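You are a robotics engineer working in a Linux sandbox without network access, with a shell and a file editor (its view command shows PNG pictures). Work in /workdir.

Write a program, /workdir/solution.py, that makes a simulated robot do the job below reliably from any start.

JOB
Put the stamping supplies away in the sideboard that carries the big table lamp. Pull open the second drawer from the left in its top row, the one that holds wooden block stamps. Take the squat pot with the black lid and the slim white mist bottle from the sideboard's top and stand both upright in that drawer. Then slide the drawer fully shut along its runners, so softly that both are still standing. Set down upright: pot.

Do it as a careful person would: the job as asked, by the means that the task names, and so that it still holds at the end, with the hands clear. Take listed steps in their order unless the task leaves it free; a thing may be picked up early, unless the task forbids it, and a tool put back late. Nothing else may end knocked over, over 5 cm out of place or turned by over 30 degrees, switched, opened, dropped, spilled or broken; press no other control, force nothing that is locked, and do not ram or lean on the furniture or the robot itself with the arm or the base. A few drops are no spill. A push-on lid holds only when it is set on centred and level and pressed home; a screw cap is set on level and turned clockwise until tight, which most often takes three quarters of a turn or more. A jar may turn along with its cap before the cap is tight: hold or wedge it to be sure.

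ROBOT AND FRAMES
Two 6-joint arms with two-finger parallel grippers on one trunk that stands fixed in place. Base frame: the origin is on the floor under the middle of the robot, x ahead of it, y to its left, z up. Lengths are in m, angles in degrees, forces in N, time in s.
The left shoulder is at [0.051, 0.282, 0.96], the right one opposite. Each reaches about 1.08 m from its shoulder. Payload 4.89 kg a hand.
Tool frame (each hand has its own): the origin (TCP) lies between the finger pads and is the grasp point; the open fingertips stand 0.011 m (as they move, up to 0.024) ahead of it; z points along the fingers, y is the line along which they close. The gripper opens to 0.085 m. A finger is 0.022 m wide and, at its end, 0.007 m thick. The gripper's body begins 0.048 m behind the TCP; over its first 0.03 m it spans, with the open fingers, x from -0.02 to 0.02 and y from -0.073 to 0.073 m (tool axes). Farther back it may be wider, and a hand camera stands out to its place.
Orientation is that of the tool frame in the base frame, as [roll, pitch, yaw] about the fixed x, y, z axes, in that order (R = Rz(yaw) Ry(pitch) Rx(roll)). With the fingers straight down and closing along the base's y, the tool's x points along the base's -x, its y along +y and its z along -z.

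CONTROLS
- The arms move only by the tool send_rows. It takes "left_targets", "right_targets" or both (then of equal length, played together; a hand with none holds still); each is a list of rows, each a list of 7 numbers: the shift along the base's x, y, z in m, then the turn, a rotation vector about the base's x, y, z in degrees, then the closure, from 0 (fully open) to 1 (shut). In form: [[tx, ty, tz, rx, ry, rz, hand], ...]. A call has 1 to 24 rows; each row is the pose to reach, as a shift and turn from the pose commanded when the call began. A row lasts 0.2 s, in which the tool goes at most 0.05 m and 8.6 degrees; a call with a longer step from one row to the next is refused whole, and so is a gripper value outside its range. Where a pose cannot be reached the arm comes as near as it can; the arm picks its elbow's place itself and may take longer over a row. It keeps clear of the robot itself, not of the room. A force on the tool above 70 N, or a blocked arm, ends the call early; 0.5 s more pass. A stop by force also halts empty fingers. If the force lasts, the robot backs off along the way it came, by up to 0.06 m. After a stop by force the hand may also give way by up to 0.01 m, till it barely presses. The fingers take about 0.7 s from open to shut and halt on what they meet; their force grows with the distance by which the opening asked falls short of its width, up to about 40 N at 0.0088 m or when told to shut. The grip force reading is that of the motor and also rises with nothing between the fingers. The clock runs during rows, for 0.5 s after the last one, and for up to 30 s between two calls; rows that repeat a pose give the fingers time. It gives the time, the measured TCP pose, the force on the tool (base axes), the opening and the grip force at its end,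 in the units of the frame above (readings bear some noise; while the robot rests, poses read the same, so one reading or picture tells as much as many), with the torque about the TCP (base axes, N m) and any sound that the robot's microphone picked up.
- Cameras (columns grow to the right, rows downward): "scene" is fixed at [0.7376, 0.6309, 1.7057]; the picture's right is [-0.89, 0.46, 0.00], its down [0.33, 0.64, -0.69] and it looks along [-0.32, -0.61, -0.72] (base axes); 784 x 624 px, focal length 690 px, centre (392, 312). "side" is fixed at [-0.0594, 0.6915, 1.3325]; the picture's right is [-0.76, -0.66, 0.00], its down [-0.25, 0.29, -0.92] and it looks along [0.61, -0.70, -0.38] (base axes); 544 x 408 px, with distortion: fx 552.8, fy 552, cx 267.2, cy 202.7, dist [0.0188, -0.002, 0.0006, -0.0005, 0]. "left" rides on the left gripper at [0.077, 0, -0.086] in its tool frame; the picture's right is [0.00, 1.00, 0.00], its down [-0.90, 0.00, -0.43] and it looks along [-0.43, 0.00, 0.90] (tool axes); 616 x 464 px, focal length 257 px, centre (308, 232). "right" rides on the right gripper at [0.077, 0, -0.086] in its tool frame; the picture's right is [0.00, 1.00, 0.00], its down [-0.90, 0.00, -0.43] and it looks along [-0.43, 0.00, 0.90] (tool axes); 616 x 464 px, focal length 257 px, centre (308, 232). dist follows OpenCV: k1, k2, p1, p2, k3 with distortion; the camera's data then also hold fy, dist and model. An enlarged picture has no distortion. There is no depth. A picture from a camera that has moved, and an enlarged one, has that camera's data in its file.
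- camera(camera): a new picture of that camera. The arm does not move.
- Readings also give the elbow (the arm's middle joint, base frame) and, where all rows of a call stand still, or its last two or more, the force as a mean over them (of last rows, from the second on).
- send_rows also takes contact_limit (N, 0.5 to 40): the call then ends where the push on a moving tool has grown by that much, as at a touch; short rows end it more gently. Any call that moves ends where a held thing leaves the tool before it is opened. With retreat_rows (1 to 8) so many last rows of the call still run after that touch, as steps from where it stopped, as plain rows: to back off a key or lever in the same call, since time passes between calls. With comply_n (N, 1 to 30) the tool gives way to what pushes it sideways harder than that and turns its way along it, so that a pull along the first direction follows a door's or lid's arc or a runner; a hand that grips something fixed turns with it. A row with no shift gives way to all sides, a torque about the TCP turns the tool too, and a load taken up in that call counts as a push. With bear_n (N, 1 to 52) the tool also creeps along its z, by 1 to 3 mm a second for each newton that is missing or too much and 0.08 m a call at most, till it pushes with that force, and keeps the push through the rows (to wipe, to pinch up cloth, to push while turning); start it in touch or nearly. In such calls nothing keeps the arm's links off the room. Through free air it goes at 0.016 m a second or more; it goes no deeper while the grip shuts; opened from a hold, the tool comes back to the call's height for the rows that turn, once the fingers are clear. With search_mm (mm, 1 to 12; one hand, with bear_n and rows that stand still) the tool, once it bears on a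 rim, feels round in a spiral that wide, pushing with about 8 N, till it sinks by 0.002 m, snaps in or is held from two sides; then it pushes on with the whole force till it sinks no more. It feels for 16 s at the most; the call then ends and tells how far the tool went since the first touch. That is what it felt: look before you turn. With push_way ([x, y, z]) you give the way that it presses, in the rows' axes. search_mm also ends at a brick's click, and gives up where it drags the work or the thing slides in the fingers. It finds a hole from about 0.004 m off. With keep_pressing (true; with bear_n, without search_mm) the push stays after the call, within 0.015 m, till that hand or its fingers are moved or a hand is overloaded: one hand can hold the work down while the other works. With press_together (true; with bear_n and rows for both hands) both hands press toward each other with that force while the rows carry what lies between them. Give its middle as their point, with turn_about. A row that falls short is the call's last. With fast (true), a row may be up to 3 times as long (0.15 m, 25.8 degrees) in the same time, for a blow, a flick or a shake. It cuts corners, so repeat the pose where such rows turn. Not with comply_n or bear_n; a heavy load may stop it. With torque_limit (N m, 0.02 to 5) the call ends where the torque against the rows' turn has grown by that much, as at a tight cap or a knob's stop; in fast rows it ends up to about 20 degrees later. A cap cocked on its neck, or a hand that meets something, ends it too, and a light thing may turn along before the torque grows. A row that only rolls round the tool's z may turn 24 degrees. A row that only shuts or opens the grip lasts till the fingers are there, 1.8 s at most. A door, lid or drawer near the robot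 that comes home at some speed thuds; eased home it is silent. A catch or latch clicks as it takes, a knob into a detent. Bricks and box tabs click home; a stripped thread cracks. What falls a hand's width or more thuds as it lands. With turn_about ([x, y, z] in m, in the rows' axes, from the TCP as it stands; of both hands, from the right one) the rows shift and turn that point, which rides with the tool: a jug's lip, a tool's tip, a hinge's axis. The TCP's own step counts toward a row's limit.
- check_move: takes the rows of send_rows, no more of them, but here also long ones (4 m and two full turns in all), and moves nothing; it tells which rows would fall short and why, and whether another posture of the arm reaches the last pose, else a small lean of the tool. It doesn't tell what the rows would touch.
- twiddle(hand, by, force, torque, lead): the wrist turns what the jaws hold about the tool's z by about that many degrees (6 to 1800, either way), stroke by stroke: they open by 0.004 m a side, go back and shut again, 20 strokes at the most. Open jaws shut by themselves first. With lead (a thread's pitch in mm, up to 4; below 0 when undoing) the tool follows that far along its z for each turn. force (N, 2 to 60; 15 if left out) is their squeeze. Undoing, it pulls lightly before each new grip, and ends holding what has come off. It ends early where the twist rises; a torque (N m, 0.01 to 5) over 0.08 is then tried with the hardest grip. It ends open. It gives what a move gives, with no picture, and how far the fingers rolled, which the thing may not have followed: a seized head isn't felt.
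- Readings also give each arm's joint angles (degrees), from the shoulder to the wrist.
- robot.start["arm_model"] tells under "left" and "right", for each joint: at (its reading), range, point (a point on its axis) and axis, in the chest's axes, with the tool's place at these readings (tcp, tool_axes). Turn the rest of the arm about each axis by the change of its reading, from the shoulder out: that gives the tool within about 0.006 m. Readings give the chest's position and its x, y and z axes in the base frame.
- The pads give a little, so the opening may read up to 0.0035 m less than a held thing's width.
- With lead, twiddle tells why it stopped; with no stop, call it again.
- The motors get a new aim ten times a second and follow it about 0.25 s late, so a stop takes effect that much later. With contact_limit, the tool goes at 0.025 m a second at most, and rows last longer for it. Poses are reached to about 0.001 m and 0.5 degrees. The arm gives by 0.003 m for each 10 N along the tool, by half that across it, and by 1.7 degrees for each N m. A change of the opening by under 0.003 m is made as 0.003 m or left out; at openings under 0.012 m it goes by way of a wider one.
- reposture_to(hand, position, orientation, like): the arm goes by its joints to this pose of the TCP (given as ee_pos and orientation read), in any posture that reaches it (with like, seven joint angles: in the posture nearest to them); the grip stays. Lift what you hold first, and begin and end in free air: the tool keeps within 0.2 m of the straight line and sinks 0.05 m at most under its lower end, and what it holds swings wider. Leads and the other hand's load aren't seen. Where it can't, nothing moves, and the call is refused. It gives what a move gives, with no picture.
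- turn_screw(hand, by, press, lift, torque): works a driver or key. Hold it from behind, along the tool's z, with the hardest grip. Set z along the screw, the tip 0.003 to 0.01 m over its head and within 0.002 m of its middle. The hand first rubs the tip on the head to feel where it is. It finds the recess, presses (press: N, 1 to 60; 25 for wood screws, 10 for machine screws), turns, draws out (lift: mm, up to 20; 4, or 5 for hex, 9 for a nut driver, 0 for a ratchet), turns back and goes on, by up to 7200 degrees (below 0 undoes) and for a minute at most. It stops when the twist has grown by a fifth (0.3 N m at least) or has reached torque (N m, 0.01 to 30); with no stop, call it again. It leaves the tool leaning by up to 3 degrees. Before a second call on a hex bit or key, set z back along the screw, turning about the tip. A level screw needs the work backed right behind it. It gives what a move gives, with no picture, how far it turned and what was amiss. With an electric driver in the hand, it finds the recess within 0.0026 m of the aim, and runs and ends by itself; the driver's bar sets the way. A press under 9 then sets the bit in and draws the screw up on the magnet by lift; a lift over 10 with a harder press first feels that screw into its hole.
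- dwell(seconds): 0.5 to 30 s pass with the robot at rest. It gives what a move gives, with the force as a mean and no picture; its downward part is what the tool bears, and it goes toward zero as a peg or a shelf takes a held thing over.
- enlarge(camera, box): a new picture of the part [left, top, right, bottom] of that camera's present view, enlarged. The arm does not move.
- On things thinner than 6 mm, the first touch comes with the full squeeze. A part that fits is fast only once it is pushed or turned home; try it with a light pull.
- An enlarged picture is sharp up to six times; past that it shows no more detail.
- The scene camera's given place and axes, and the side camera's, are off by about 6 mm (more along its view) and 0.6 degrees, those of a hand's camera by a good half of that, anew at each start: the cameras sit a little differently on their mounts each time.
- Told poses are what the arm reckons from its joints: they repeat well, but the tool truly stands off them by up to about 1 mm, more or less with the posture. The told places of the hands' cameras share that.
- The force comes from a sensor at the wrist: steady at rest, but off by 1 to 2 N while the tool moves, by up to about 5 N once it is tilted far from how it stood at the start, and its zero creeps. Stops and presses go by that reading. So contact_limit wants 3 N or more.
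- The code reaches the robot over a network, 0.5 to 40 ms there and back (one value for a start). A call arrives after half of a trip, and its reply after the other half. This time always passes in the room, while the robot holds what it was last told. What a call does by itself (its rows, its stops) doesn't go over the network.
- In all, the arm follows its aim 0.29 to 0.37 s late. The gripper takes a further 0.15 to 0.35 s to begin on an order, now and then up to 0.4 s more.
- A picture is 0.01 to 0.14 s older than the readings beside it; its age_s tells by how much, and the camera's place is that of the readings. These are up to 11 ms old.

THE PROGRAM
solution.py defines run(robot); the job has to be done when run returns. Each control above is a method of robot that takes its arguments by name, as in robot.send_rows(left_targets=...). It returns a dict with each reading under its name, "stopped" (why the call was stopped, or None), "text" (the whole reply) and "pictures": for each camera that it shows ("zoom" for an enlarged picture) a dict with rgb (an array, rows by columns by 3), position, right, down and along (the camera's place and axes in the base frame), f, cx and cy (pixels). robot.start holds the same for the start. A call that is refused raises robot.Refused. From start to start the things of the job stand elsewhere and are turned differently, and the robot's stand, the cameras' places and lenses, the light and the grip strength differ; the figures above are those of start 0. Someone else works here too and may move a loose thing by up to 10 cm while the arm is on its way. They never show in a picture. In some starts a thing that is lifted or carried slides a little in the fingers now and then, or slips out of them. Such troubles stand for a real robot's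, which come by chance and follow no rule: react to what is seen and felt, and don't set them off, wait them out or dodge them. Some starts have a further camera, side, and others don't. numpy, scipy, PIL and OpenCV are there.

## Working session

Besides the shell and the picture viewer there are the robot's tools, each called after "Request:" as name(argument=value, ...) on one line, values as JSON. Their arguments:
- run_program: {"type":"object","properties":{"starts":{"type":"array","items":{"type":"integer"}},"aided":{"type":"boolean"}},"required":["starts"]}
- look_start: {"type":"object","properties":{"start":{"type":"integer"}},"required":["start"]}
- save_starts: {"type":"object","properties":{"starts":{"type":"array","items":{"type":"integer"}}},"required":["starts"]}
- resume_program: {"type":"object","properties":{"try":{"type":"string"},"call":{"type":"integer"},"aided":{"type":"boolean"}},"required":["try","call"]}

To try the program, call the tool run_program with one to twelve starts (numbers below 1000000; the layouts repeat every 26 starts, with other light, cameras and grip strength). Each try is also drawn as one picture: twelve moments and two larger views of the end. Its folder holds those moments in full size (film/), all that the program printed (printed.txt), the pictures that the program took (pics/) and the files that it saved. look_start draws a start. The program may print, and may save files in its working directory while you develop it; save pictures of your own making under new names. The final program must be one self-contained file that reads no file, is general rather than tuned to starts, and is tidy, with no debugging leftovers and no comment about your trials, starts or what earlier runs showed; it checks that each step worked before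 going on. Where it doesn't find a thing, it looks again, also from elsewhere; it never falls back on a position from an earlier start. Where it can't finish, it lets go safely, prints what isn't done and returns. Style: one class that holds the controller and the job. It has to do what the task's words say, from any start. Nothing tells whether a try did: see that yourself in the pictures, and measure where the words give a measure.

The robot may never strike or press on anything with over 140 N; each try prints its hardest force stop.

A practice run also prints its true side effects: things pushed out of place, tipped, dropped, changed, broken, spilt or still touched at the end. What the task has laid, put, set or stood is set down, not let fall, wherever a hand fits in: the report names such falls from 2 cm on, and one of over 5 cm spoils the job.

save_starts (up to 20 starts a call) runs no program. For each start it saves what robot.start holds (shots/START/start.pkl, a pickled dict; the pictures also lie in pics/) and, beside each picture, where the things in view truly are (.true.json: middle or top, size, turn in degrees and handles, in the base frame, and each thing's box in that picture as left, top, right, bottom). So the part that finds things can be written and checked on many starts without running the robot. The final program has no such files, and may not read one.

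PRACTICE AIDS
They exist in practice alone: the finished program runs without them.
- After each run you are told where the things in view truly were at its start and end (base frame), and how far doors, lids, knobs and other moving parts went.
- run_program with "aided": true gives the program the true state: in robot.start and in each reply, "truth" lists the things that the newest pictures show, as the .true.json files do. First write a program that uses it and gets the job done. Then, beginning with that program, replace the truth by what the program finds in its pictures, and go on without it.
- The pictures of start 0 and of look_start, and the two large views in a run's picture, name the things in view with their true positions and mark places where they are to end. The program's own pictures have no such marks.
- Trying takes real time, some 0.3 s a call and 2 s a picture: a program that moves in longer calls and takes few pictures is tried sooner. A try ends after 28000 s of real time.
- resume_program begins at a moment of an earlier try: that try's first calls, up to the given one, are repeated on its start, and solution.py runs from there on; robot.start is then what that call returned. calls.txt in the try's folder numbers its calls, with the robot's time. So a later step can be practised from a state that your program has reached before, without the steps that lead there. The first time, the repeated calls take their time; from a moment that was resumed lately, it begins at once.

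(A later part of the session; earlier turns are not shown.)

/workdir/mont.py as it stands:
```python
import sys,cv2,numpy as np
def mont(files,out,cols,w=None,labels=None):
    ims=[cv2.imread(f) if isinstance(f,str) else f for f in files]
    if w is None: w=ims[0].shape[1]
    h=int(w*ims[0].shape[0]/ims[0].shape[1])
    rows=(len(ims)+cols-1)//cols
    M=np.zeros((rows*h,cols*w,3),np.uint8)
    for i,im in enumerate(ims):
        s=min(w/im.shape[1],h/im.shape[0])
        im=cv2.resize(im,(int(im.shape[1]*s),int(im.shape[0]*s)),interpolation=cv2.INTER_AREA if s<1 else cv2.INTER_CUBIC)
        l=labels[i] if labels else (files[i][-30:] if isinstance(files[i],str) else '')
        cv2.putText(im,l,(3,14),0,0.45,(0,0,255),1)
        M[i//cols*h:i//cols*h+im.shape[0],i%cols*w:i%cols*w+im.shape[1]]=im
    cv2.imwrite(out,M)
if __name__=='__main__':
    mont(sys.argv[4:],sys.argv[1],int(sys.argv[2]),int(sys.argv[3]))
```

View /workdir/v/a.png

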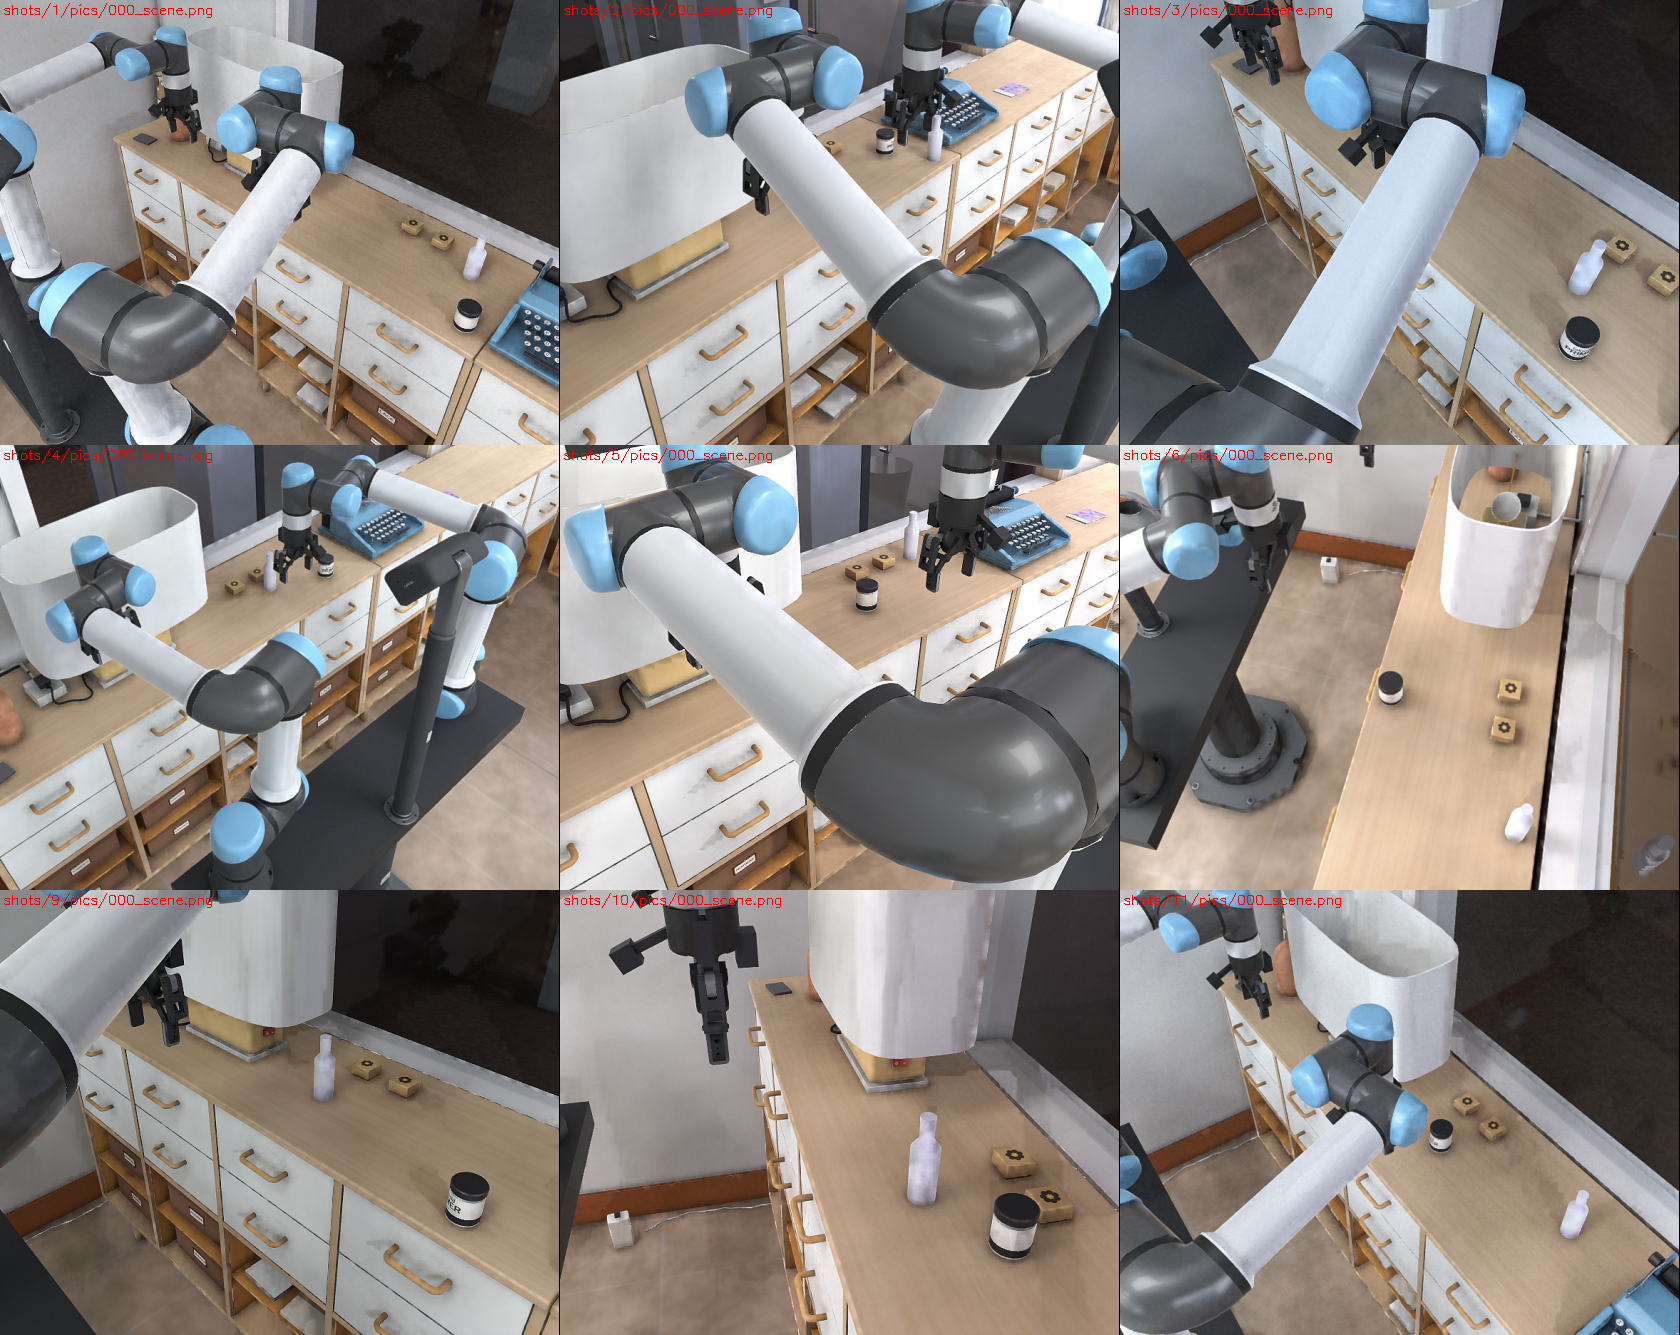

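View /workdir/v/b.png

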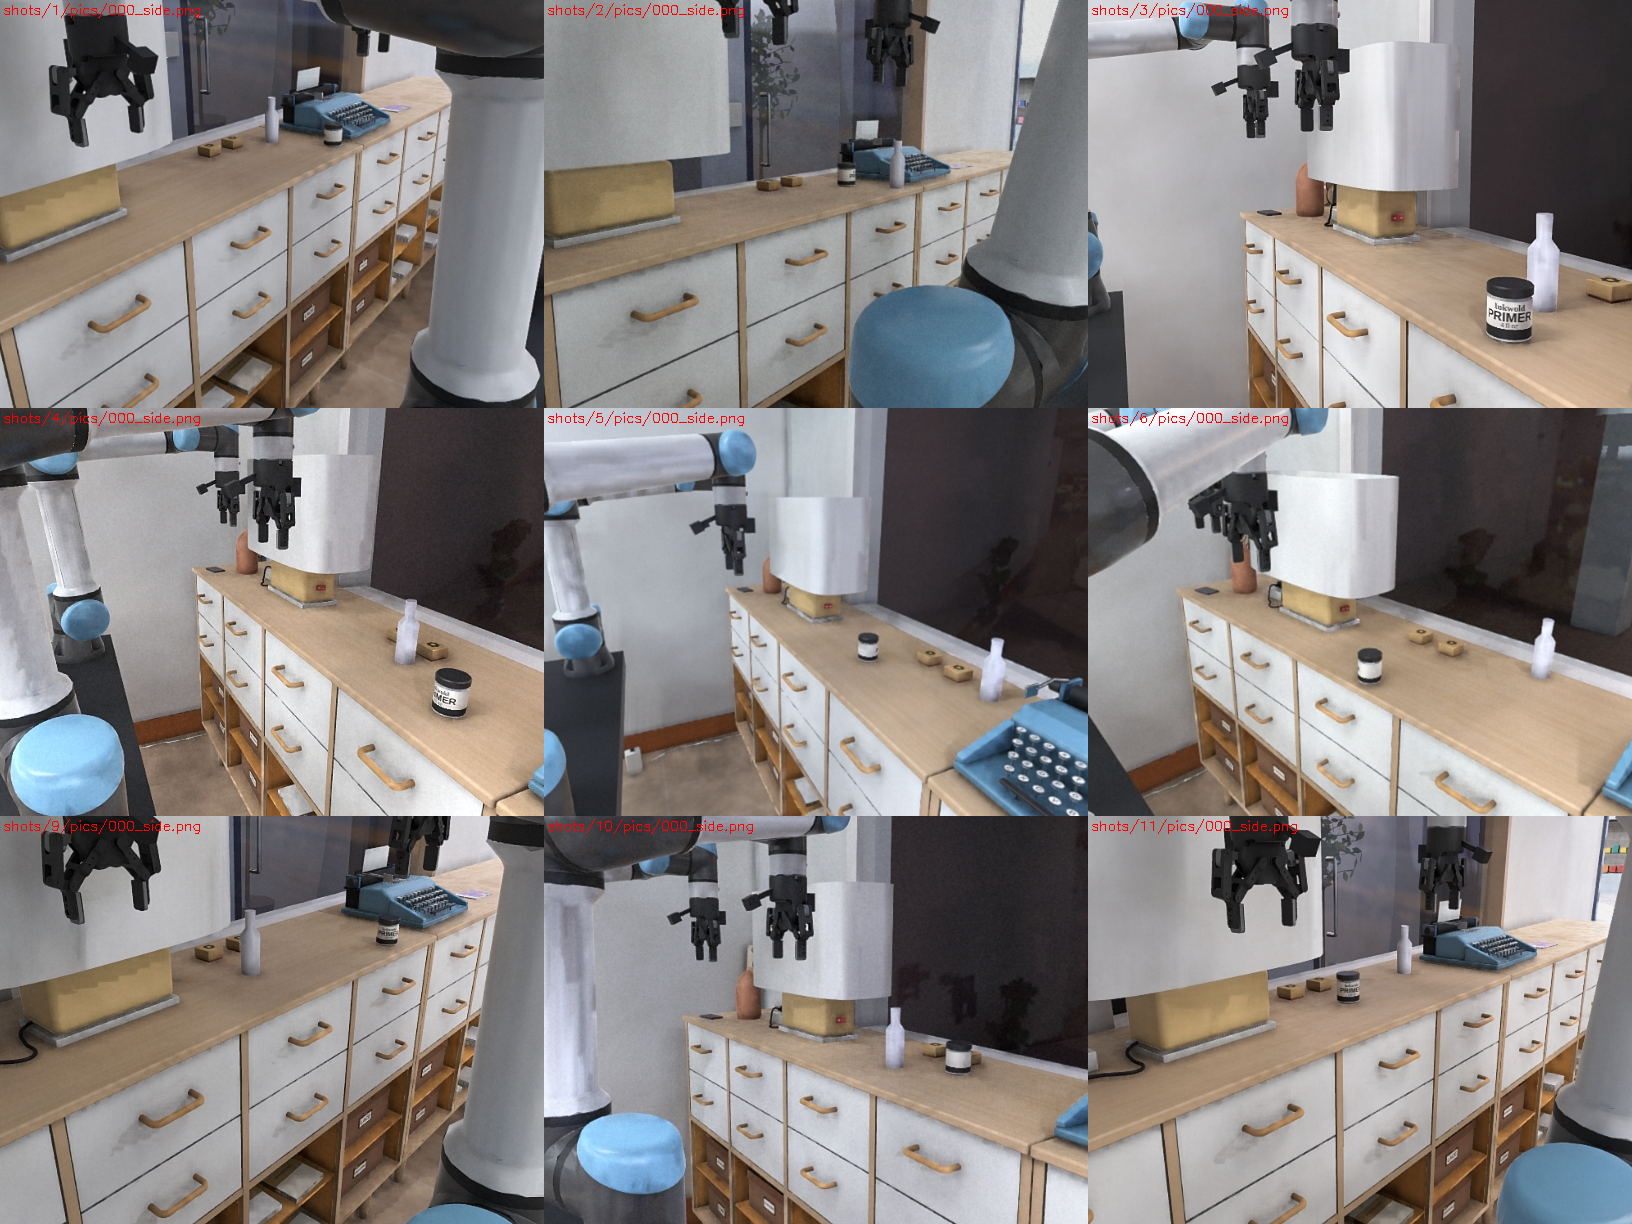

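```bash
cd /workdir; python3 mont.py v/a.png 3 616 $(for i in 1 3 9 12 15 20; do echo shots/$i/pics/000_left.png; done) $(for i in 1 3 9 ; do echo shots/$i/pics/000_right.png; done)
python3 -c "
import pickle
for s in range(26):
    st=pickle.load(open(f'shots/{s}/start.pkl','rb'))
    print(s,st['left_orientation'],st['right_orientation'],st['left_joint angles'],st['right_joint angles'],[(c,st['pictures'][c]['f'],st['pictures'][c]['rgb'].shape[:2], 'dist' in st['pictures'][c]) for c in ('left','right')])
"
```

```text
0 [179.9, 0.0, 179.9] [180.0, 0.0, -180.0] [3.8, -5.3, 0.0, 87.2, 81.9, 90.1, 3.8] [22.3, 0.5, 0.0, 78.5, 79.0, 90.0, 22.3] [('left', 256.7, (464, 616), False), ('right', 256.7, (464, 616), False)]
1 [-180.0, 0.0, -180.0] [-180.0, 0.0, -180.0] [-2.0, 2.1, 0.0, 80.8, 82.8, 90.0, -2.0] [11.2, -9.5, 0.0, 79.6, 70.1, 90.0, 11.3] [('left', 256.7, (464, 616), False), ('right', 256.7, (464, 616), False)]
2 [-179.9, 0.1, -180.0] [180.0, 0.1, -180.0] [8.0, -12.5, 0.0, 81.1, 68.7, 89.9, 7.9] [15.3, -6.8, 0.0, 83.3, 76.5, 90.0, 15.3] [('left', 256.7, (464, 616), False), ('right', 256.7, (464, 616), False)]
3 [180.0, 0.0, -180.0] [180.0, 0.1, 179.9] [-4.1, -12.4, 0.0, 92.3, 79.9, 90.0, -4.1] [22.7, 0.7, 0.0, 79.0, 79.8, 90.0, 22.7] [('left', 256.7, (464, 616), False), ('right', 256.7, (464, 616), False)]
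4 [-180.0, 0.1, 180.0] [-179.9, 0.0, -180.0] [-11.2, -3.6, 0.0, 87.1, 83.5, 90.0, -11.2] [19.2, -3.3, 0.0, 84.4, 81.0, 90.1, 19.1] [('left', 256.7, (464, 616), False), ('right', 256.7, (464, 616), False)]
5 [180.0, 0.0, 180.0] [-180.0, 0.0, 180.0] [-2.4, -1.0, 0.0, 84.2, 83.2, 90.0, -2.4] [23.6, 1.7, 0.0, 78.9, 80.6, 90.0, 23.6] [('left', 256.7, (464, 616), False), ('right', 256.7, (464, 616), False)]
6 [-180.0, 0.0, -180.0] [-180.0, 0.0, -179.9] [-0.7, -7.7, 0.0, 80.3, 72.6, 90.0, -0.7] [28.8, -5.5, 0.0, 79.2, 73.6, 90.0, 28.7] [('left', 256.7, (464, 616), False), ('right', 256.7, (464, 616), False)]
7 [-180.0, 0.0, 180.0] [180.0, 0.0, 180.0] [0.4, -8.5, 0.0, 89.9, 81.4, 90.0, 0.4] [30.7, -2.5, 0.0, 74.1, 71.5, 90.0, 30.8] [('left', 256.7, (464, 616), False), ('right', 256.7, (464, 616), False)]
8 [180.0, 0.1, 179.9] [180.0, 0.0, -180.0] [1.1, -7.0, 0.0, 83.0, 76.2, 90.0, 1.0] [21.1, -0.9, 0.0, 79.3, 78.4, 90.0, 21.0] [('left', 256.7, (464, 616), False), ('right', 256.7, (464, 616), False)]
9 [-180.0, 0.0, 180.0] [180.0, 0.0, 180.0] [-8.4, 1.2, 0.0, 80.9, 82.1, 90.0, -8.4] [31.0, -3.9, 0.0, 83.0, 79.1, 90.0, 31.0] [('left', 256.7, (464, 616), False), ('right', 256.7, (464, 616), False)]
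10 [180.0, 0.0, 180.0] [-179.9, 0.0, -180.0] [-5.8, -13.9, 0.0, 95.2, 81.3, 90.0, -5.8] [23.8, 2.1, 0.0, 77.9, 79.9, 90.1, 23.8] [('left', 256.7, (464, 616), False), ('right', 256.7, (464, 616), False)]
11 [180.0, 0.0, 180.0] [180.0, 0.0, 179.9] [-5.7, -5.0, 0.0, 87.2, 82.3, 90.0, -5.7] [14.0, 4.7, 0.0, 79.9, 84.5, 90.0, 14.1] [('left', 256.7, (464, 616), False), ('right', 256.7, (464, 616), False)]
12 [-180.0, 0.0, 180.0] [-179.9, 0.0, -179.8] [-0.5, -4.3, 0.0, 89.3, 84.9, 90.0, -0.5] [7.1, -2.4, 0.0, 86.7, 84.3, 90.1, 6.9] [('left', 256.7, (464, 616), False), ('right', 256.7, (464, 616), False)]
13 [180.0, 0.0, 179.9] [-179.9, 0.0, 179.9] [4.6, -5.0, 0.0, 90.1, 85.1, 90.0, 4.5] [19.2, -2.8, 0.0, 81.4, 78.5, 90.1, 19.2] [('left', 256.7, (464, 616), False), ('right', 256.7, (464, 616), False)]
14 [180.0, 0.0, -180.0] [-180.0, 0.0, 180.0] [-1.0, -8.4, 0.0, 82.7, 74.3, 90.0, -1.1] [7.4, -2.2, 0.0, 86.7, 84.5, 90.0, 7.4] [('left', 256.7, (464, 616), False), ('right', 256.7, (464, 616), False)]
15 [-180.0, 0.1, -180.0] [180.0, 0.0, -180.0] [20.8, -13.8, 0.0, 81.8, 68.1, 90.0, 20.9] [13.3, 3.9, 0.0, 80.4, 84.2, 90.0, 13.3] [('left', 256.7, (464, 616), False), ('right', 256.7, (464, 616), False)]
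16 [-179.9, 0.1, -180.0] [-180.0, 0.0, 179.9] [18.8, -4.0, 0.0, 85.4, 81.5, 90.0, 18.7] [7.0, -2.4, 0.0, 84.4, 82.0, 90.0, 7.1] [('left', 256.7, (464, 616), False), ('right', 256.7, (464, 616), False)]
17 [179.9, 0.0, 179.9] [-180.0, 0.0, 180.0] [-7.1, -14.4, 0.0, 91.3, 77.0, 90.1, -7.1] [32.0, -2.5, 0.0, 80.2, 77.8, 90.0, 32.0] [('left', 256.7, (464, 616), False), ('right', 256.7, (464, 616), False)]
18 [-179.9, 0.1, 180.0] [-179.9, 0.0, -180.0] [13.1, -8.9, 0.0, 84.1, 75.3, 89.9, 13.1] [25.0, -10.2, 0.0, 82.4, 72.2, 90.1, 25.0] [('left', 256.7, (464, 616), False), ('right', 256.7, (464, 616), False)]
19 [-180.0, 0.1, 179.9] [180.0, 0.1, 180.0] [4.8, -15.5, 0.0, 83.7, 68.3, 90.0, 4.8] [14.0, -7.4, 0.0, 80.4, 73.1, 90.0, 14.1] [('left', 256.7, (464, 616), False), ('right', 256.7, (464, 616), False)]
20 [180.0, -0.1, -180.0] [-180.0, 0.0, 180.0] [10.9, 1.6, 0.0, 81.9, 83.4, 90.0, 11.0] [5.3, 1.5, 0.0, 83.9, 85.3, 90.0, 5.3] [('left', 256.7, (464, 616), False), ('right', 256.7, (464, 616), False)]
21 [-179.9, -0.1, 179.8] [-180.0, 0.0, 179.9] [6.7, -2.3, 0.0, 82.4, 80.1, 89.9, 6.5] [17.1, -4.4, 0.0, 79.1, 74.7, 90.0, 17.2] [('left', 256.7, (464, 616), False), ('right', 256.7, (464, 616), False)]
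22 [180.0, 0.0, 179.9] [179.8, 0.0, 180.0] [-0.7, -9.2, 0.0, 88.5, 79.4, 90.0, -0.9] [23.5, -11.2, 0.0, 81.3, 70.2, 89.8, 23.5] [('left', 256.7, (464, 616), False), ('right', 256.7, (464, 616), False)]
23 [180.0, -0.1, -180.0] [-180.0, 0.0, -180.0] [-13.0, -4.5, 0.0, 84.9, 80.3, 90.0, -12.9] [25.1, -9.5, 0.0, 80.4, 70.9, 90.0, 25.1] [('left', 256.7, (464, 616), False), ('right', 256.7, (464, 616), False)]
24 [180.0, 0.0, -180.0] [-180.0, 0.0, 179.9] [-3.8, -10.8, 0.0, 85.2, 74.4, 90.0, -3.8] [28.9, 7.2, 0.0, 81.1, 88.3, 90.0, 28.9] [('left', 256.7, (464, 616), False), ('right', 256.7, (464, 616), False)]
25 [180.0, -0.2, 179.9] [-180.0, 0.1, -180.0] [5.9, -2.7, 0.0, 81.1, 78.2, 89.9, 5.8] [10.8, 1.4, 0.0, 81.4, 82.9, 90.0, 10.8] [('left', 256.7, (464, 616), False), ('right', 256.7, (464, 616), False)]
```

View /workdir/v/a.png

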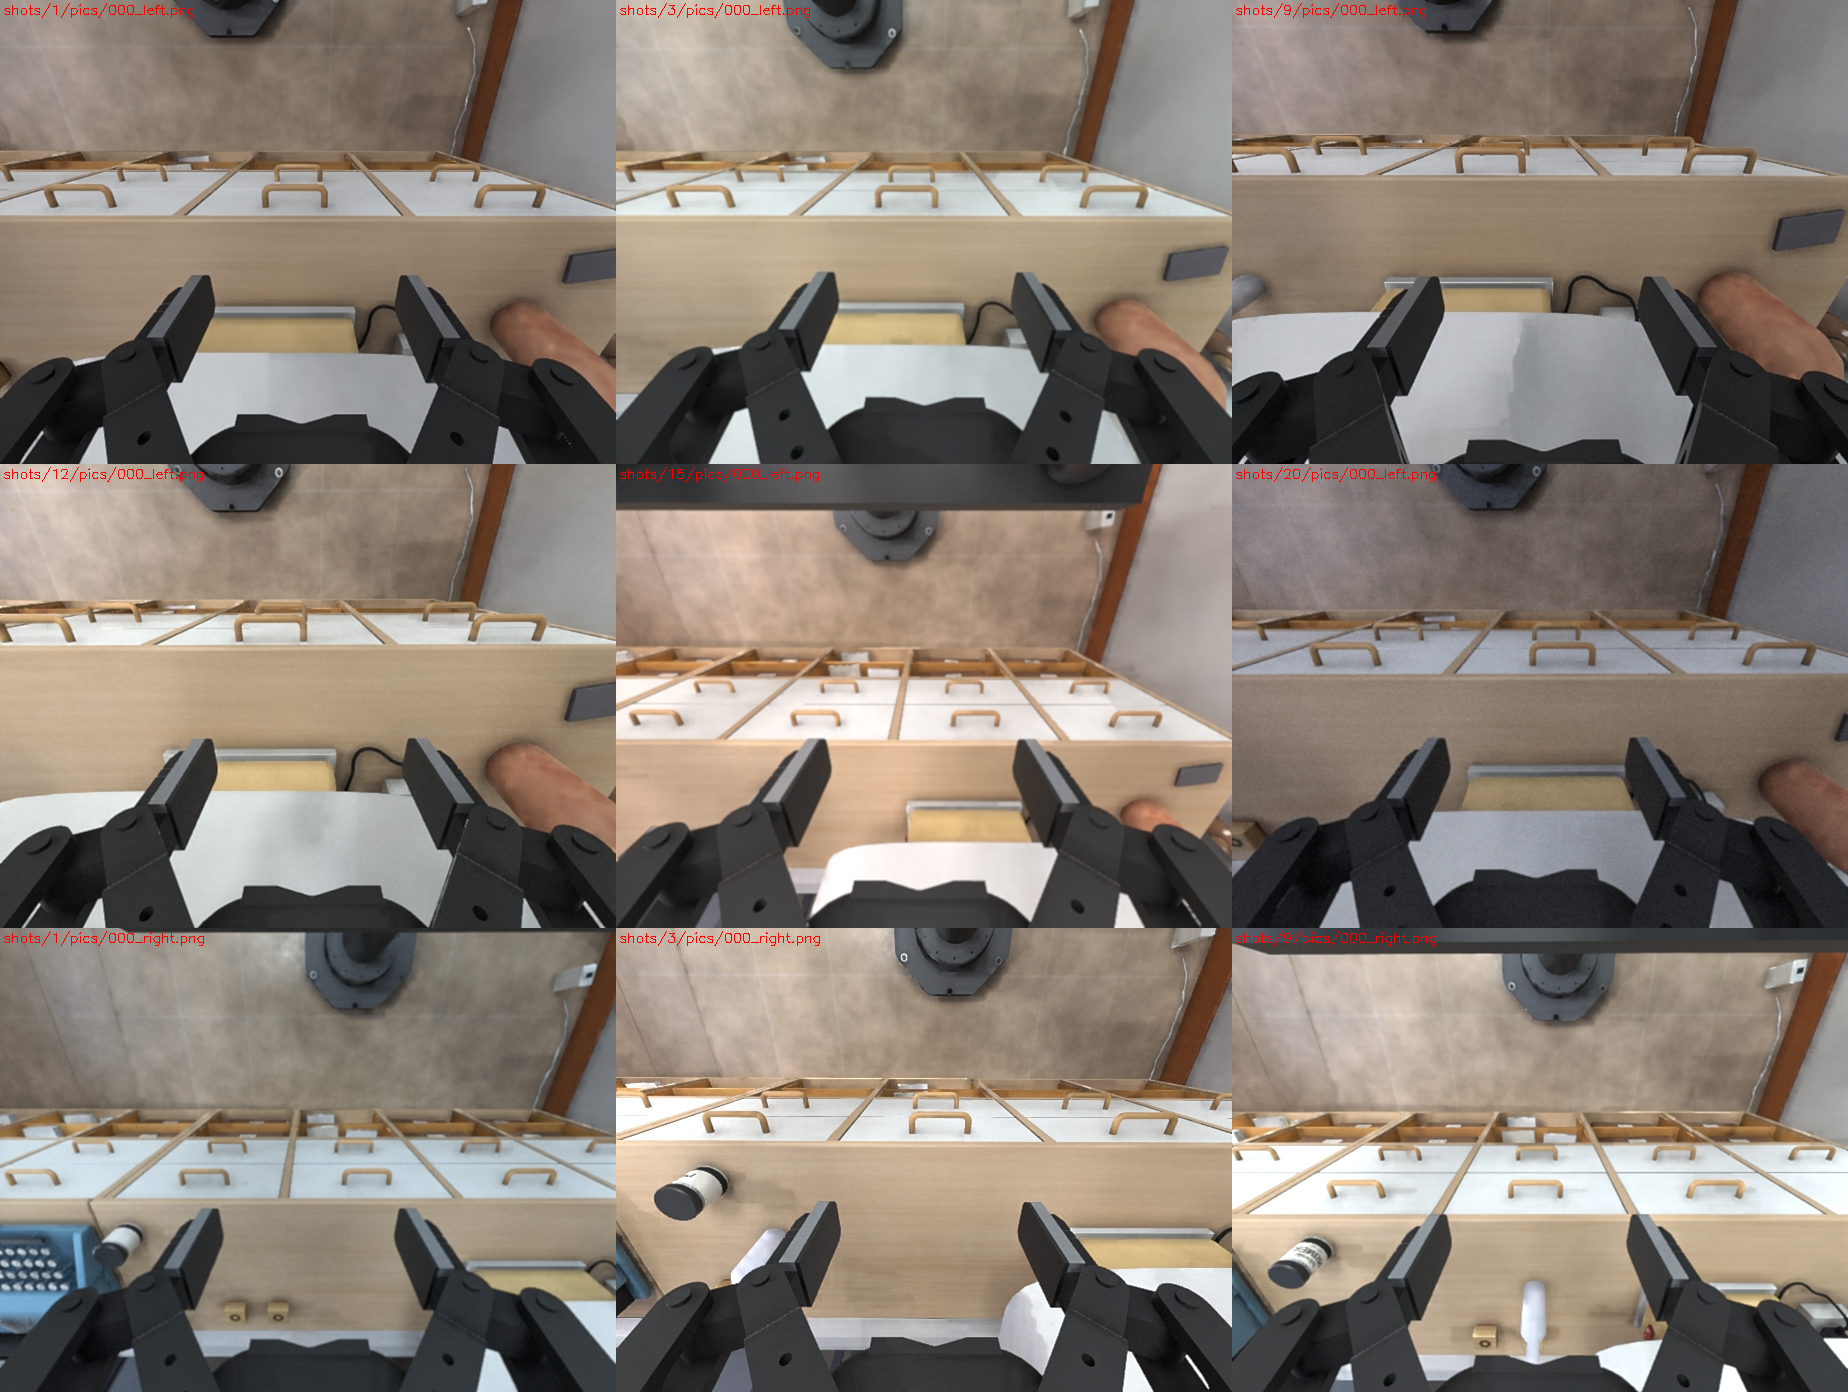

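```bash
cd /workdir; cat > geo.py <<'E'
import numpy as np,pickle,json,glob,cv2
def load(s): return pickle.load(open(f'shots/{s}/start.pkl','rb'))
def truth(s):
    T={}
    for f in glob.glob(f'shots/{s}/pics/*.true.json'):
        for t in json.load(open(f))['things']: T[t['name']]=t
    return T
def ray(p,u,v):
    return np.array(p['along'])+np.array(p['right'])*(u-p['cx'])/p['f']+np.array(p['down'])*(v-p['cy'])/p['f']
def hit(p,u,v,val,ax=2):
    d=ray(p,u,v);o=np.array(p['position']);return o+d*(val-o[ax])/d[ax]
def proj(p,X):
    d=np.asarray(X,float)-np.array(p['position']);z=d@np.array(p['along'])
    return np.stack([p['cx']+p['f']*(d@np.array(p['right']))/z,p['cy']+p['f']*(d@np.array(p['down']))/z],-1)
def pic(path):
    p=json.load(open(path.replace('.png','.json')));p['rgb']=cv2.imread(path)[:,:,::-1].copy()
    for k in('position','right','down','along'):p[k]=np.array(p[k])
    return p
E
python3 -c "
from geo import *
np.set_printoptions(precision=3,suppress=True)
p=load(0)['pictures']['scene']
for uv in [(622,288),(376,178),(480,290),(742,600),(784,500)]: print(uv,hit(p,*uv,0.7975))
for s in range(26):
    st=load(s)
    for h in('left','right'):
        p=st['pictures'][h]
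        print(s,h,p['position']-np.array(st[h+'_ee_pos']),p['along'],end=' | ')
    print()
"
python3 -c "
import cv2
im=cv2.imread('shots/3/pics/000_side.png')[180:408,130:400];cv2.imwrite('v/a.png',cv2.resize(im,None,fx=4,fy=4,interpolation=cv2.INTER_CUBIC))"
```

```text
(622, 288) [-0.073  0.007  0.798]
(376, 178) [ 0.181 -0.519  0.797]
(480, 290) [ 0.167 -0.111  0.797]
(742, 600) [0.173 0.532 0.797]
(784, 500) [0.01  0.457 0.797]
0 left [-0.078  0.     0.086] [ 0.431  0.001 -0.902] | 0 right [-0.076  0.     0.086] [ 0.431 -0.    -0.902] | 
1 left [-0.078  0.001  0.085] [ 0.431 -0.002 -0.902] | 1 right [-0.076  0.     0.086] [ 0.431 -0.002 -0.902] | 
2 left [-0.077 -0.002  0.085] [ 0.431 -0.003 -0.902] | 2 right [-0.077  0.001  0.085] [ 0.43  -0.001 -0.903] | 
3 left [-0.076 -0.     0.085] [ 0.431 -0.001 -0.902] | 3 right [-0.077 -0.     0.086] [ 0.432 -0.002 -0.902] | 
4 left [-0.077 -0.002  0.085] [ 0.429  0.    -0.903] | 4 right [-0.077  0.001  0.086] [ 0.429 -0.001 -0.903] | 
5 left [-0.076  0.001  0.086] [ 0.431  0.001 -0.902] | 5 right [-0.076 -0.001  0.086] [ 0.431  0.    -0.903] | 
6 left [-0.078  0.     0.086] [ 0.43  -0.001 -0.903] | 6 right [-0.076  0.001  0.086] [ 0.43  -0.001 -0.903] | 
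7 left [-0.076  0.002  0.085] [ 0.431  0.001 -0.902] | 7 right [-0.076 -0.     0.086] [ 0.43   0.001 -0.903] | 
8 left [-0.079 -0.     0.085] [ 0.433 -0.002 -0.901] | 8 right [-0.076  0.001  0.086] [ 0.431 -0.002 -0.902] | 
9 left [-0.078  0.001  0.085] [ 0.43   0.001 -0.903] | 9 right [-0.076  0.     0.086] [ 0.429  0.002 -0.903] | 
10 left [-0.078 -0.001  0.086] [ 0.429  0.    -0.903] | 10 right [-0.077  0.001  0.086] [ 0.43  -0.002 -0.903] | 
11 left [-0.076 -0.001  0.086] [ 0.43  -0.001 -0.903] | 11 right [-0.078 -0.     0.086] [ 0.429 -0.001 -0.903] | 
12 left [-0.077 -0.002  0.085] [ 0.428 -0.001 -0.904] | 12 right [-0.078  0.     0.086] [ 0.429  0.    -0.903] | 
13 left [-0.076 -0.001  0.085] [ 0.431  0.001 -0.903] | 13 right [-0.078  0.     0.086] [ 0.43  -0.    -0.903] | 
14 left [-0.076  0.001  0.086] [ 0.431 -0.    -0.902] | 14 right [-0.076 -0.001  0.085] [ 0.431  0.    -0.902] | 
15 left [-0.078  0.     0.085] [ 0.431  0.001 -0.902] | 15 right [-0.076  0.001  0.086] [ 0.429  0.002 -0.903] | 
16 left [-0.076 -0.002  0.085] [ 0.432 -0.002 -0.902] | 16 right [-0.078  0.001  0.086] [ 0.431 -0.002 -0.902] | 
17 left [-0.077 -0.002  0.085] [ 0.431  0.003 -0.902] | 17 right [-0.077  0.001  0.086] [ 0.431  0.002 -0.902] | 
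18 left [-0.077 -0.001  0.085] [ 0.431  0.001 -0.902] | 18 right [-0.078  0.     0.086] [ 0.43   0.001 -0.903] | 
19 left [-0.075  0.001  0.085] [ 0.43  -0.002 -0.903] | 19 right [-0.077 -0.001  0.086] [ 0.43  -0.    -0.903] | 
20 left [-0.078  0.     0.086] [ 0.429  0.002 -0.903] | 20 right [-0.076  0.001  0.086] [ 0.431  0.002 -0.902] | 
21 left [-0.077 -0.001  0.085] [ 0.428 -0.002 -0.904] | 21 right [-0.077  0.001  0.086] [ 0.43   0.001 -0.903] | 
22 left [-0.075  0.     0.086] [ 0.431 -0.002 -0.902] | 22 right [-0.077 -0.001  0.086] [ 0.43   0.003 -0.903] | 
23 left [-0.078 -0.001  0.086] [ 0.428 -0.    -0.904] | 23 right [-0.076  0.001  0.086] [ 0.43  -0.001 -0.903] | 
24 left [-0.076  0.001  0.086] [ 0.43   0.    -0.903] | 24 right [-0.077 -0.     0.086] [ 0.431  0.001 -0.902] | 
25 left [-0.076  0.001  0.086] [ 0.427 -0.002 -0.904] | 25 right [-0.077 -0.001  0.086] [ 0.431 -0.    -0.902] | 
```

View /workdir/v/a.png

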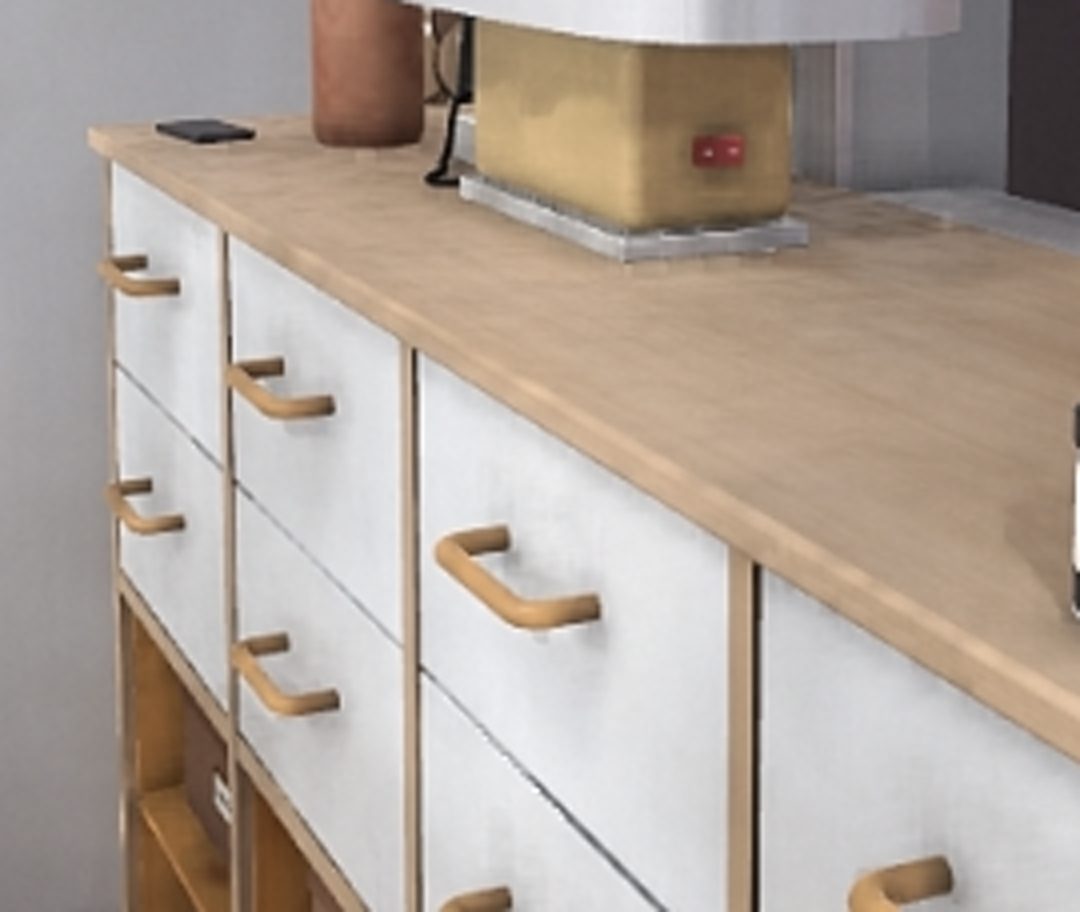

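```bash
cd /workdir; cat > t.py <<'E'
from geo import *
from mont import mont
def ortho(p,ax,val,a,b,res):
    # rows along a, cols along b
    A,B=np.meshgrid(np.arange(*a,res*np.sign(a[1]-a[0])),np.arange(*b,res*np.sign(b[1]-b[0])),indexing='ij')
    X=np.stack([A,B,np.full_like(A,val)],-1) if ax==2 else np.stack([np.full_like(A,val),B,A],-1)
    uv=proj(p,X).astype(np.float32)
    return cv2.remap(p['rgb'][:,:,::-1].copy(),uv[...,0],uv[...,1],cv2.INTER_CUBIC)
if __name__=='__main__':
  ims=[]
  for s in (15,3,12,9):
    p=load(s)['pictures']['left'];h=truth(s)['lamp sideboard second upper drawer']['handles'][0]
    for z in(0.86,0.95):
        im=ortho(p,2,z,(h[0]-0.05,h[0]+0.1),(h[1]-.1,h[1]+.1),0.0005)
        for k in range(0,300,20): cv2.line(im,(0,k),(10 if k%100 else 400,k),(0,0,255),1)
        for k in range(0,400,20): cv2.line(im,(k,0),(k,10 if k%100 else 30),(0,0,255),1)
        ims.append(im)
  mont(ims,'v/a.png',4)
E
python3 t.py
```

```text
(no output)
```

View /workdir/v/a.png

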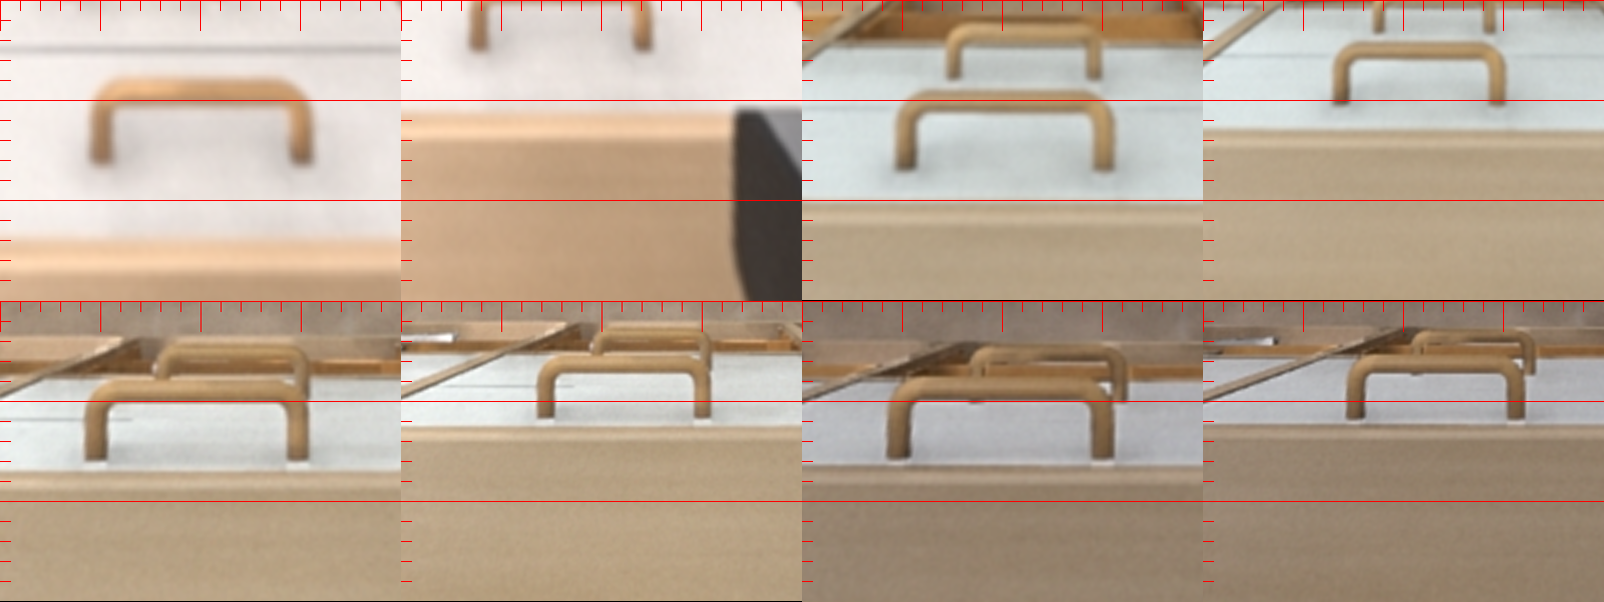

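```bash
cd /workdir; cat > kin.py <<'E'
import numpy as np,pickle
from scipy.spatial.transform import Rotation as Rot
st=pickle.load(open('/workdir/shots/0/start.pkl','rb'))
IDX=[0,1,3,4,5,6]
def rod(a,t):
    K=np.array([[0,-a[2],a[1]],[a[2],0,-a[0]],[-a[1],a[0],0]]);return np.eye(3)+np.sin(t)*K+(1-np.cos(t))*K@K
class Arm:
    def __init__(s,h):
        m=st['arm_model'][h];c=np.array([0,0,.96])
        s.at=np.array(m['at'])[IDX];s.P=np.array(m['point'])[IDX]+c;s.A=np.array(m['axis'])[IDX];s.A/=np.linalg.norm(s.A,axis=1)[:,None]
        s.rng=np.array(m['range'])[IDX];s.tcp=np.array(m['tcp'])+c;s.R=Rot.from_matrix(np.array(m['tool_axes']).T).as_matrix()
    def fk(s,q):
        R=np.eye(3);t=np.zeros(3);P=[];A=[]
        for i in range(6):
            P.append(R@s.P[i]+t);A.append(R@s.A[i])
            Q=rod(s.A[i],np.radians(q[i]-s.at[i]));t=t+R@(s.P[i]-Q@s.P[i]);R=R@Q
        return R@s.tcp+t,R@s.R,np.array(P),np.array(A)
    def ik(s,p,R,q):
        q=np.array(q,float)
        for it in range(60):
            pp,RR,P,A=s.fk(q)
            e=np.r_[p-pp,0.3*Rot.from_matrix(R@RR.T).as_rotvec()]
            if np.linalg.norm(e)<2e-4: break
            J=np.r_[np.cross(A,pp-P).T,0.3*A.T]
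            d=J.T@np.linalg.solve(J@J.T+1e-4*np.eye(6),e)
            d*=min(1,0.3/np.abs(d).max())
            q=np.clip(q+np.degrees(d),s.rng[:,0],s.rng[:,1])
        return q,np.linalg.norm(e)
    def caps(s,q):
        p,R,P,A=s.fk(q)
        off=P[1]-P[0]
        return {'upper':(P[1],P[2]+off,.058),'elbow':(P[2]+off,P[2],.06),'fore':(P[2],P[3],.045),'w1':(P[3],P[4],.055),'w2':(P[4],p-R[:,2]*.242,.055),'w3':(p-R[:,2]*.27,p-R[:,2]*.1,.045)}
def frame(z,y):
    z=np.array(z,float);z/=np.linalg.norm(z);y=np.array(y,float);y-=z*(y@z);y/=np.linalg.norm(y);return np.c_[np.cross(y,z),y,z]
def boxd(X,lo,hi): return np.linalg.norm(np.maximum(np.maximum(np.array(lo)-X,X-np.array(hi)),0),axis=-1)
def clear(arm,q,boxes):
    out={}
    for n,(a,b,r) in arm.caps(q).items():
        X=a+np.linspace(0,1,12)[:,None]*(b-a)
        for bn,(lo,hi) in boxes.items():
            d=boxd(X,lo,hi).min()-r
            if bn not in out or d<out[bn][0]: out[bn]=(round(float(d),3),n)
    return out
E
cat > t2.py <<'E'
from kin import *
np.set_printoptions(precision=0,suppress=True)
arm=Arm('right')
for a in (20,35,50):
  for psi in (30,45,60):
    A,S=np.radians([a,psi])
    z=np.cos(S)*np.array([np.cos(A),0,-np.sin(A)])+np.sin(S)*np.array([0,1,0]);c=np.array([np.sin(A),0,np.cos(A)])
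    R=frame(z,c)
    print('a',a,'psi',psi,'camside',np.round(R[:,0],2).tolist())
    for hx,hy,op in((.608,.332,0),(.508,.232,0.25),(.508,.332,0.25)):
        boxes={'mast':((-.095,-.02,.8),(-.05,.02,1.6)),'plat':((-.13,-.54,0),(.175,.54,.8)),'side':((hx+.018,-2,0),(2,2,.95)),'dr':((hx+.03-op,hy-.175,.77),(2,hy+.175,.93))}
        q,e=arm.ik(np.array([hx-op,hy,.86]),R,[50,30,80,90,60,20])
        print('   ',hx-op,hy,q,round(e,3),clear(arm,q,boxes))
E
python3 t2.py
```

```text
a 20 psi 30 camside [-0.47, 0.87, 0.17]
    0.608 0.332 [ 50.  69.  65. 206. 108. 106.] 0.0 {'mast': (0.141, 'upper'), 'plat': (0.102, 'upper'), 'side': (0.054, 'w3'), 'dr': (0.066, 'w3')}
    0.258 0.232 [ 75.  54. 107. 227. 131. 116.] 0.0 {'mast': (0.005, 'elbow'), 'plat': (-0.015, 'w2'), 'side': (0.297, 'w1'), 'dr': (0.06, 'w1')}
    0.258 0.332 [ 78.  60.  88. 214. 133. 117.] 0.0 {'mast': (-0.012, 'elbow'), 'plat': (-0.015, 'w1'), 'side': (0.295, 'w1'), 'dr': (0.057, 'w1')}
a 20 psi 45 camside [-0.66, 0.71, 0.24]
    0.608 0.332 [ 45.  69.  69. 214.  89. 104.] 0.0 {'mast': (0.16, 'upper'), 'plat': (0.102, 'upper'), 'side': (0.039, 'w3'), 'dr': (0.051, 'w3')}
    0.258 0.232 [ 69.  55. 112. 242. 112. 110.] 0.0 {'mast': (0.039, 'elbow'), 'plat': (-0.033, 'w2'), 'side': (0.264, 'w1'), 'dr': (0.049, 'w1')}
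    0.258 0.332 [ 73.  60.  94. 228. 115. 111.] 0.0 {'mast': (0.019, 'elbow'), 'plat': (-0.033, 'w1'), 'side': (0.26, 'w1'), 'dr': (0.042, 'w1')}
a 20 psi 60 camside [-0.81, 0.5, 0.3]
    0.608 0.332 [ 40.  71.  67. 218.  69. 104.] 0.0 {'mast': (0.177, 'upper'), 'plat': (0.102, 'upper'), 'side': (0.009, 'w1'), 'dr': (0.032, 'w3')}
    0.258 0.232 [ 62.  57. 115. 252.  90. 108.] 0.0 {'mast': (0.084, 'upper'), 'plat': (-0.052, 'w2'), 'side': (0.223, 'w1'), 'dr': (0.032, 'w3')}
    0.258 0.332 [ 67.  61.  98. 239.  95. 108.] 0.0 {'mast': (0.056, 'upper'), 'plat': (-0.052, 'w2'), 'side': (0.216, 'w1'), 'dr': (0.032, 'w3')}
a 35 psi 30 camside [-0.41, 0.87, 0.29]
    0.608 0.332 [ 49.  63.  69. 191. 102. 116.] 0.0 {'mast': (0.147, 'upper'), 'plat': (0.102, 'upper'), 'side': (0.044, 'w3'), 'dr': (0.056, 'w3')}
    0.258 0.232 [ 73.  45. 112. 211. 122. 130.] 0.0 {'mast': (0.033, 'elbow'), 'plat': (0.044, 'w2'), 'side': (0.281, 'w1'), 'dr': (0.051, 'w1')}
    0.258 0.332 [ 75.  52.  94. 199. 124. 132.] 0.0 {'mast': (0.007, 'elbow'), 'plat': (0.045, 'w1'), 'side': (0.277, 'w1'), 'dr': (0.046, 'w1')}
a 35 psi 45 camside [-0.58, 0.71, 0.41]
    0.608 0.332 [ 44.  64.  72. 202.  84. 114.] 0.0 {'mast': (0.164, 'upper'), 'plat': (0.102, 'upper'), 'side': (0.031, 'w3'), 'dr': (0.043, 'w3')}
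    0.258 0.232 [ 67.  48. 116. 229. 105. 123.] 0.0 {'mast': (0.053, 'elbow'), 'plat': (0.012, 'w1'), 'side': (0.253, 'w1'), 'dr': (0.043, 'w3')}
    0.258 0.332 [ 71.  53.  99. 217. 109. 125.] 0.0 {'mast': (0.029, 'elbow'), 'plat': (0.013, 'w2'), 'side': (0.247, 'w1'), 'dr': (0.043, 'w3')}
a 35 psi 60 camside [-0.71, 0.5, 0.5]
    0.608 0.332 [ 39.  68.  69. 209.  66. 114.] 0.0 {'mast': (0.18, 'upper'), 'plat': (0.102, 'upper'), 'side': (0.006, 'w1'), 'dr': (0.026, 'w3')}
    0.258 0.232 [ 60.  52. 118. 243.  86. 120.] 0.0 {'mast': (0.092, 'upper'), 'plat': (-0.021, 'w2'), 'side': (0.216, 'w1'), 'dr': (0.026, 'w3')}
    0.258 0.332 [ 66.  56. 101. 231.  91. 121.] 0.0 {'mast': (0.063, 'upper'), 'plat': (-0.022, 'w1'), 'side': (0.208, 'w1'), 'dr': (0.026, 'w3')}
a 50 psi 30 camside [-0.32, 0.87, 0.38]
    0.608 0.332 [ 47.  59.  68. 175.  93. 124.] 0.0 {'mast': (0.155, 'upper'), 'plat': (0.102, 'upper'), 'side': (0.029, 'w3'), 'dr': (0.041, 'w3')}
    0.258 0.232 [ 69.  38. 114. 197. 110. 139.] 0.0 {'mast': (0.065, 'elbow'), 'plat': (0.084, 'w3'), 'side': (0.255, 'w1'), 'dr': (0.039, 'w1')}
    0.258 0.332 [ 72.  46.  96. 186. 112. 142.] 0.0 {'mast': (0.033, 'elbow'), 'plat': (0.084, 'w3'), 'side': (0.249, 'w1'), 'dr': (0.032, 'w1')}
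a 50 psi 45 camside [-0.45, 0.71, 0.54]
    0.608 0.332 [ 42.  60.  72. 188.  78. 122.] 0.0 {'mast': (0.17, 'upper'), 'plat': (0.102, 'upper'), 'side': (0.018, 'w3'), 'dr': (0.03, 'w3')}
    0.258 0.232 [ 64.  42. 118. 217.  95. 134.] 0.0 {'mast': (0.073, 'elbow'), 'plat': (0.052, 'w1'), 'side': (0.233, 'w1'), 'dr': (0.03, 'w3')}
    0.258 0.332 [ 68.  48. 101. 206.  99. 136.] 0.0 {'mast': (0.047, 'elbow'), 'plat': (0.052, 'w1'), 'side': (0.225, 'w1'), 'dr': (0.03, 'w3')}
a 50 psi 60 camside [-0.56, 0.5, 0.66]
    0.608 0.332 [ 38.  65.  70. 199.  61. 123.] 0.0 {'mast': (0.183, 'upper'), 'plat': (0.102, 'upper'), 'side': (-0.004, 'w1'), 'dr': (0.017, 'w3')}
    0.258 0.232 [ 58.  48. 120. 235.  79. 131.] 0.0 {'mast': (0.104, 'upper'), 'plat': (0.005, 'w1'), 'side': (0.204, 'w1'), 'dr': (0.017, 'w3')}
    0.258 0.332 [ 64.  53. 103. 223.  84. 134.] 0.0 {'mast': (0.074, 'upper'), 'plat': (0.005, 'w1'), 'side': (0.194, 'w1'), 'dr': (0.017, 'w3')}
```

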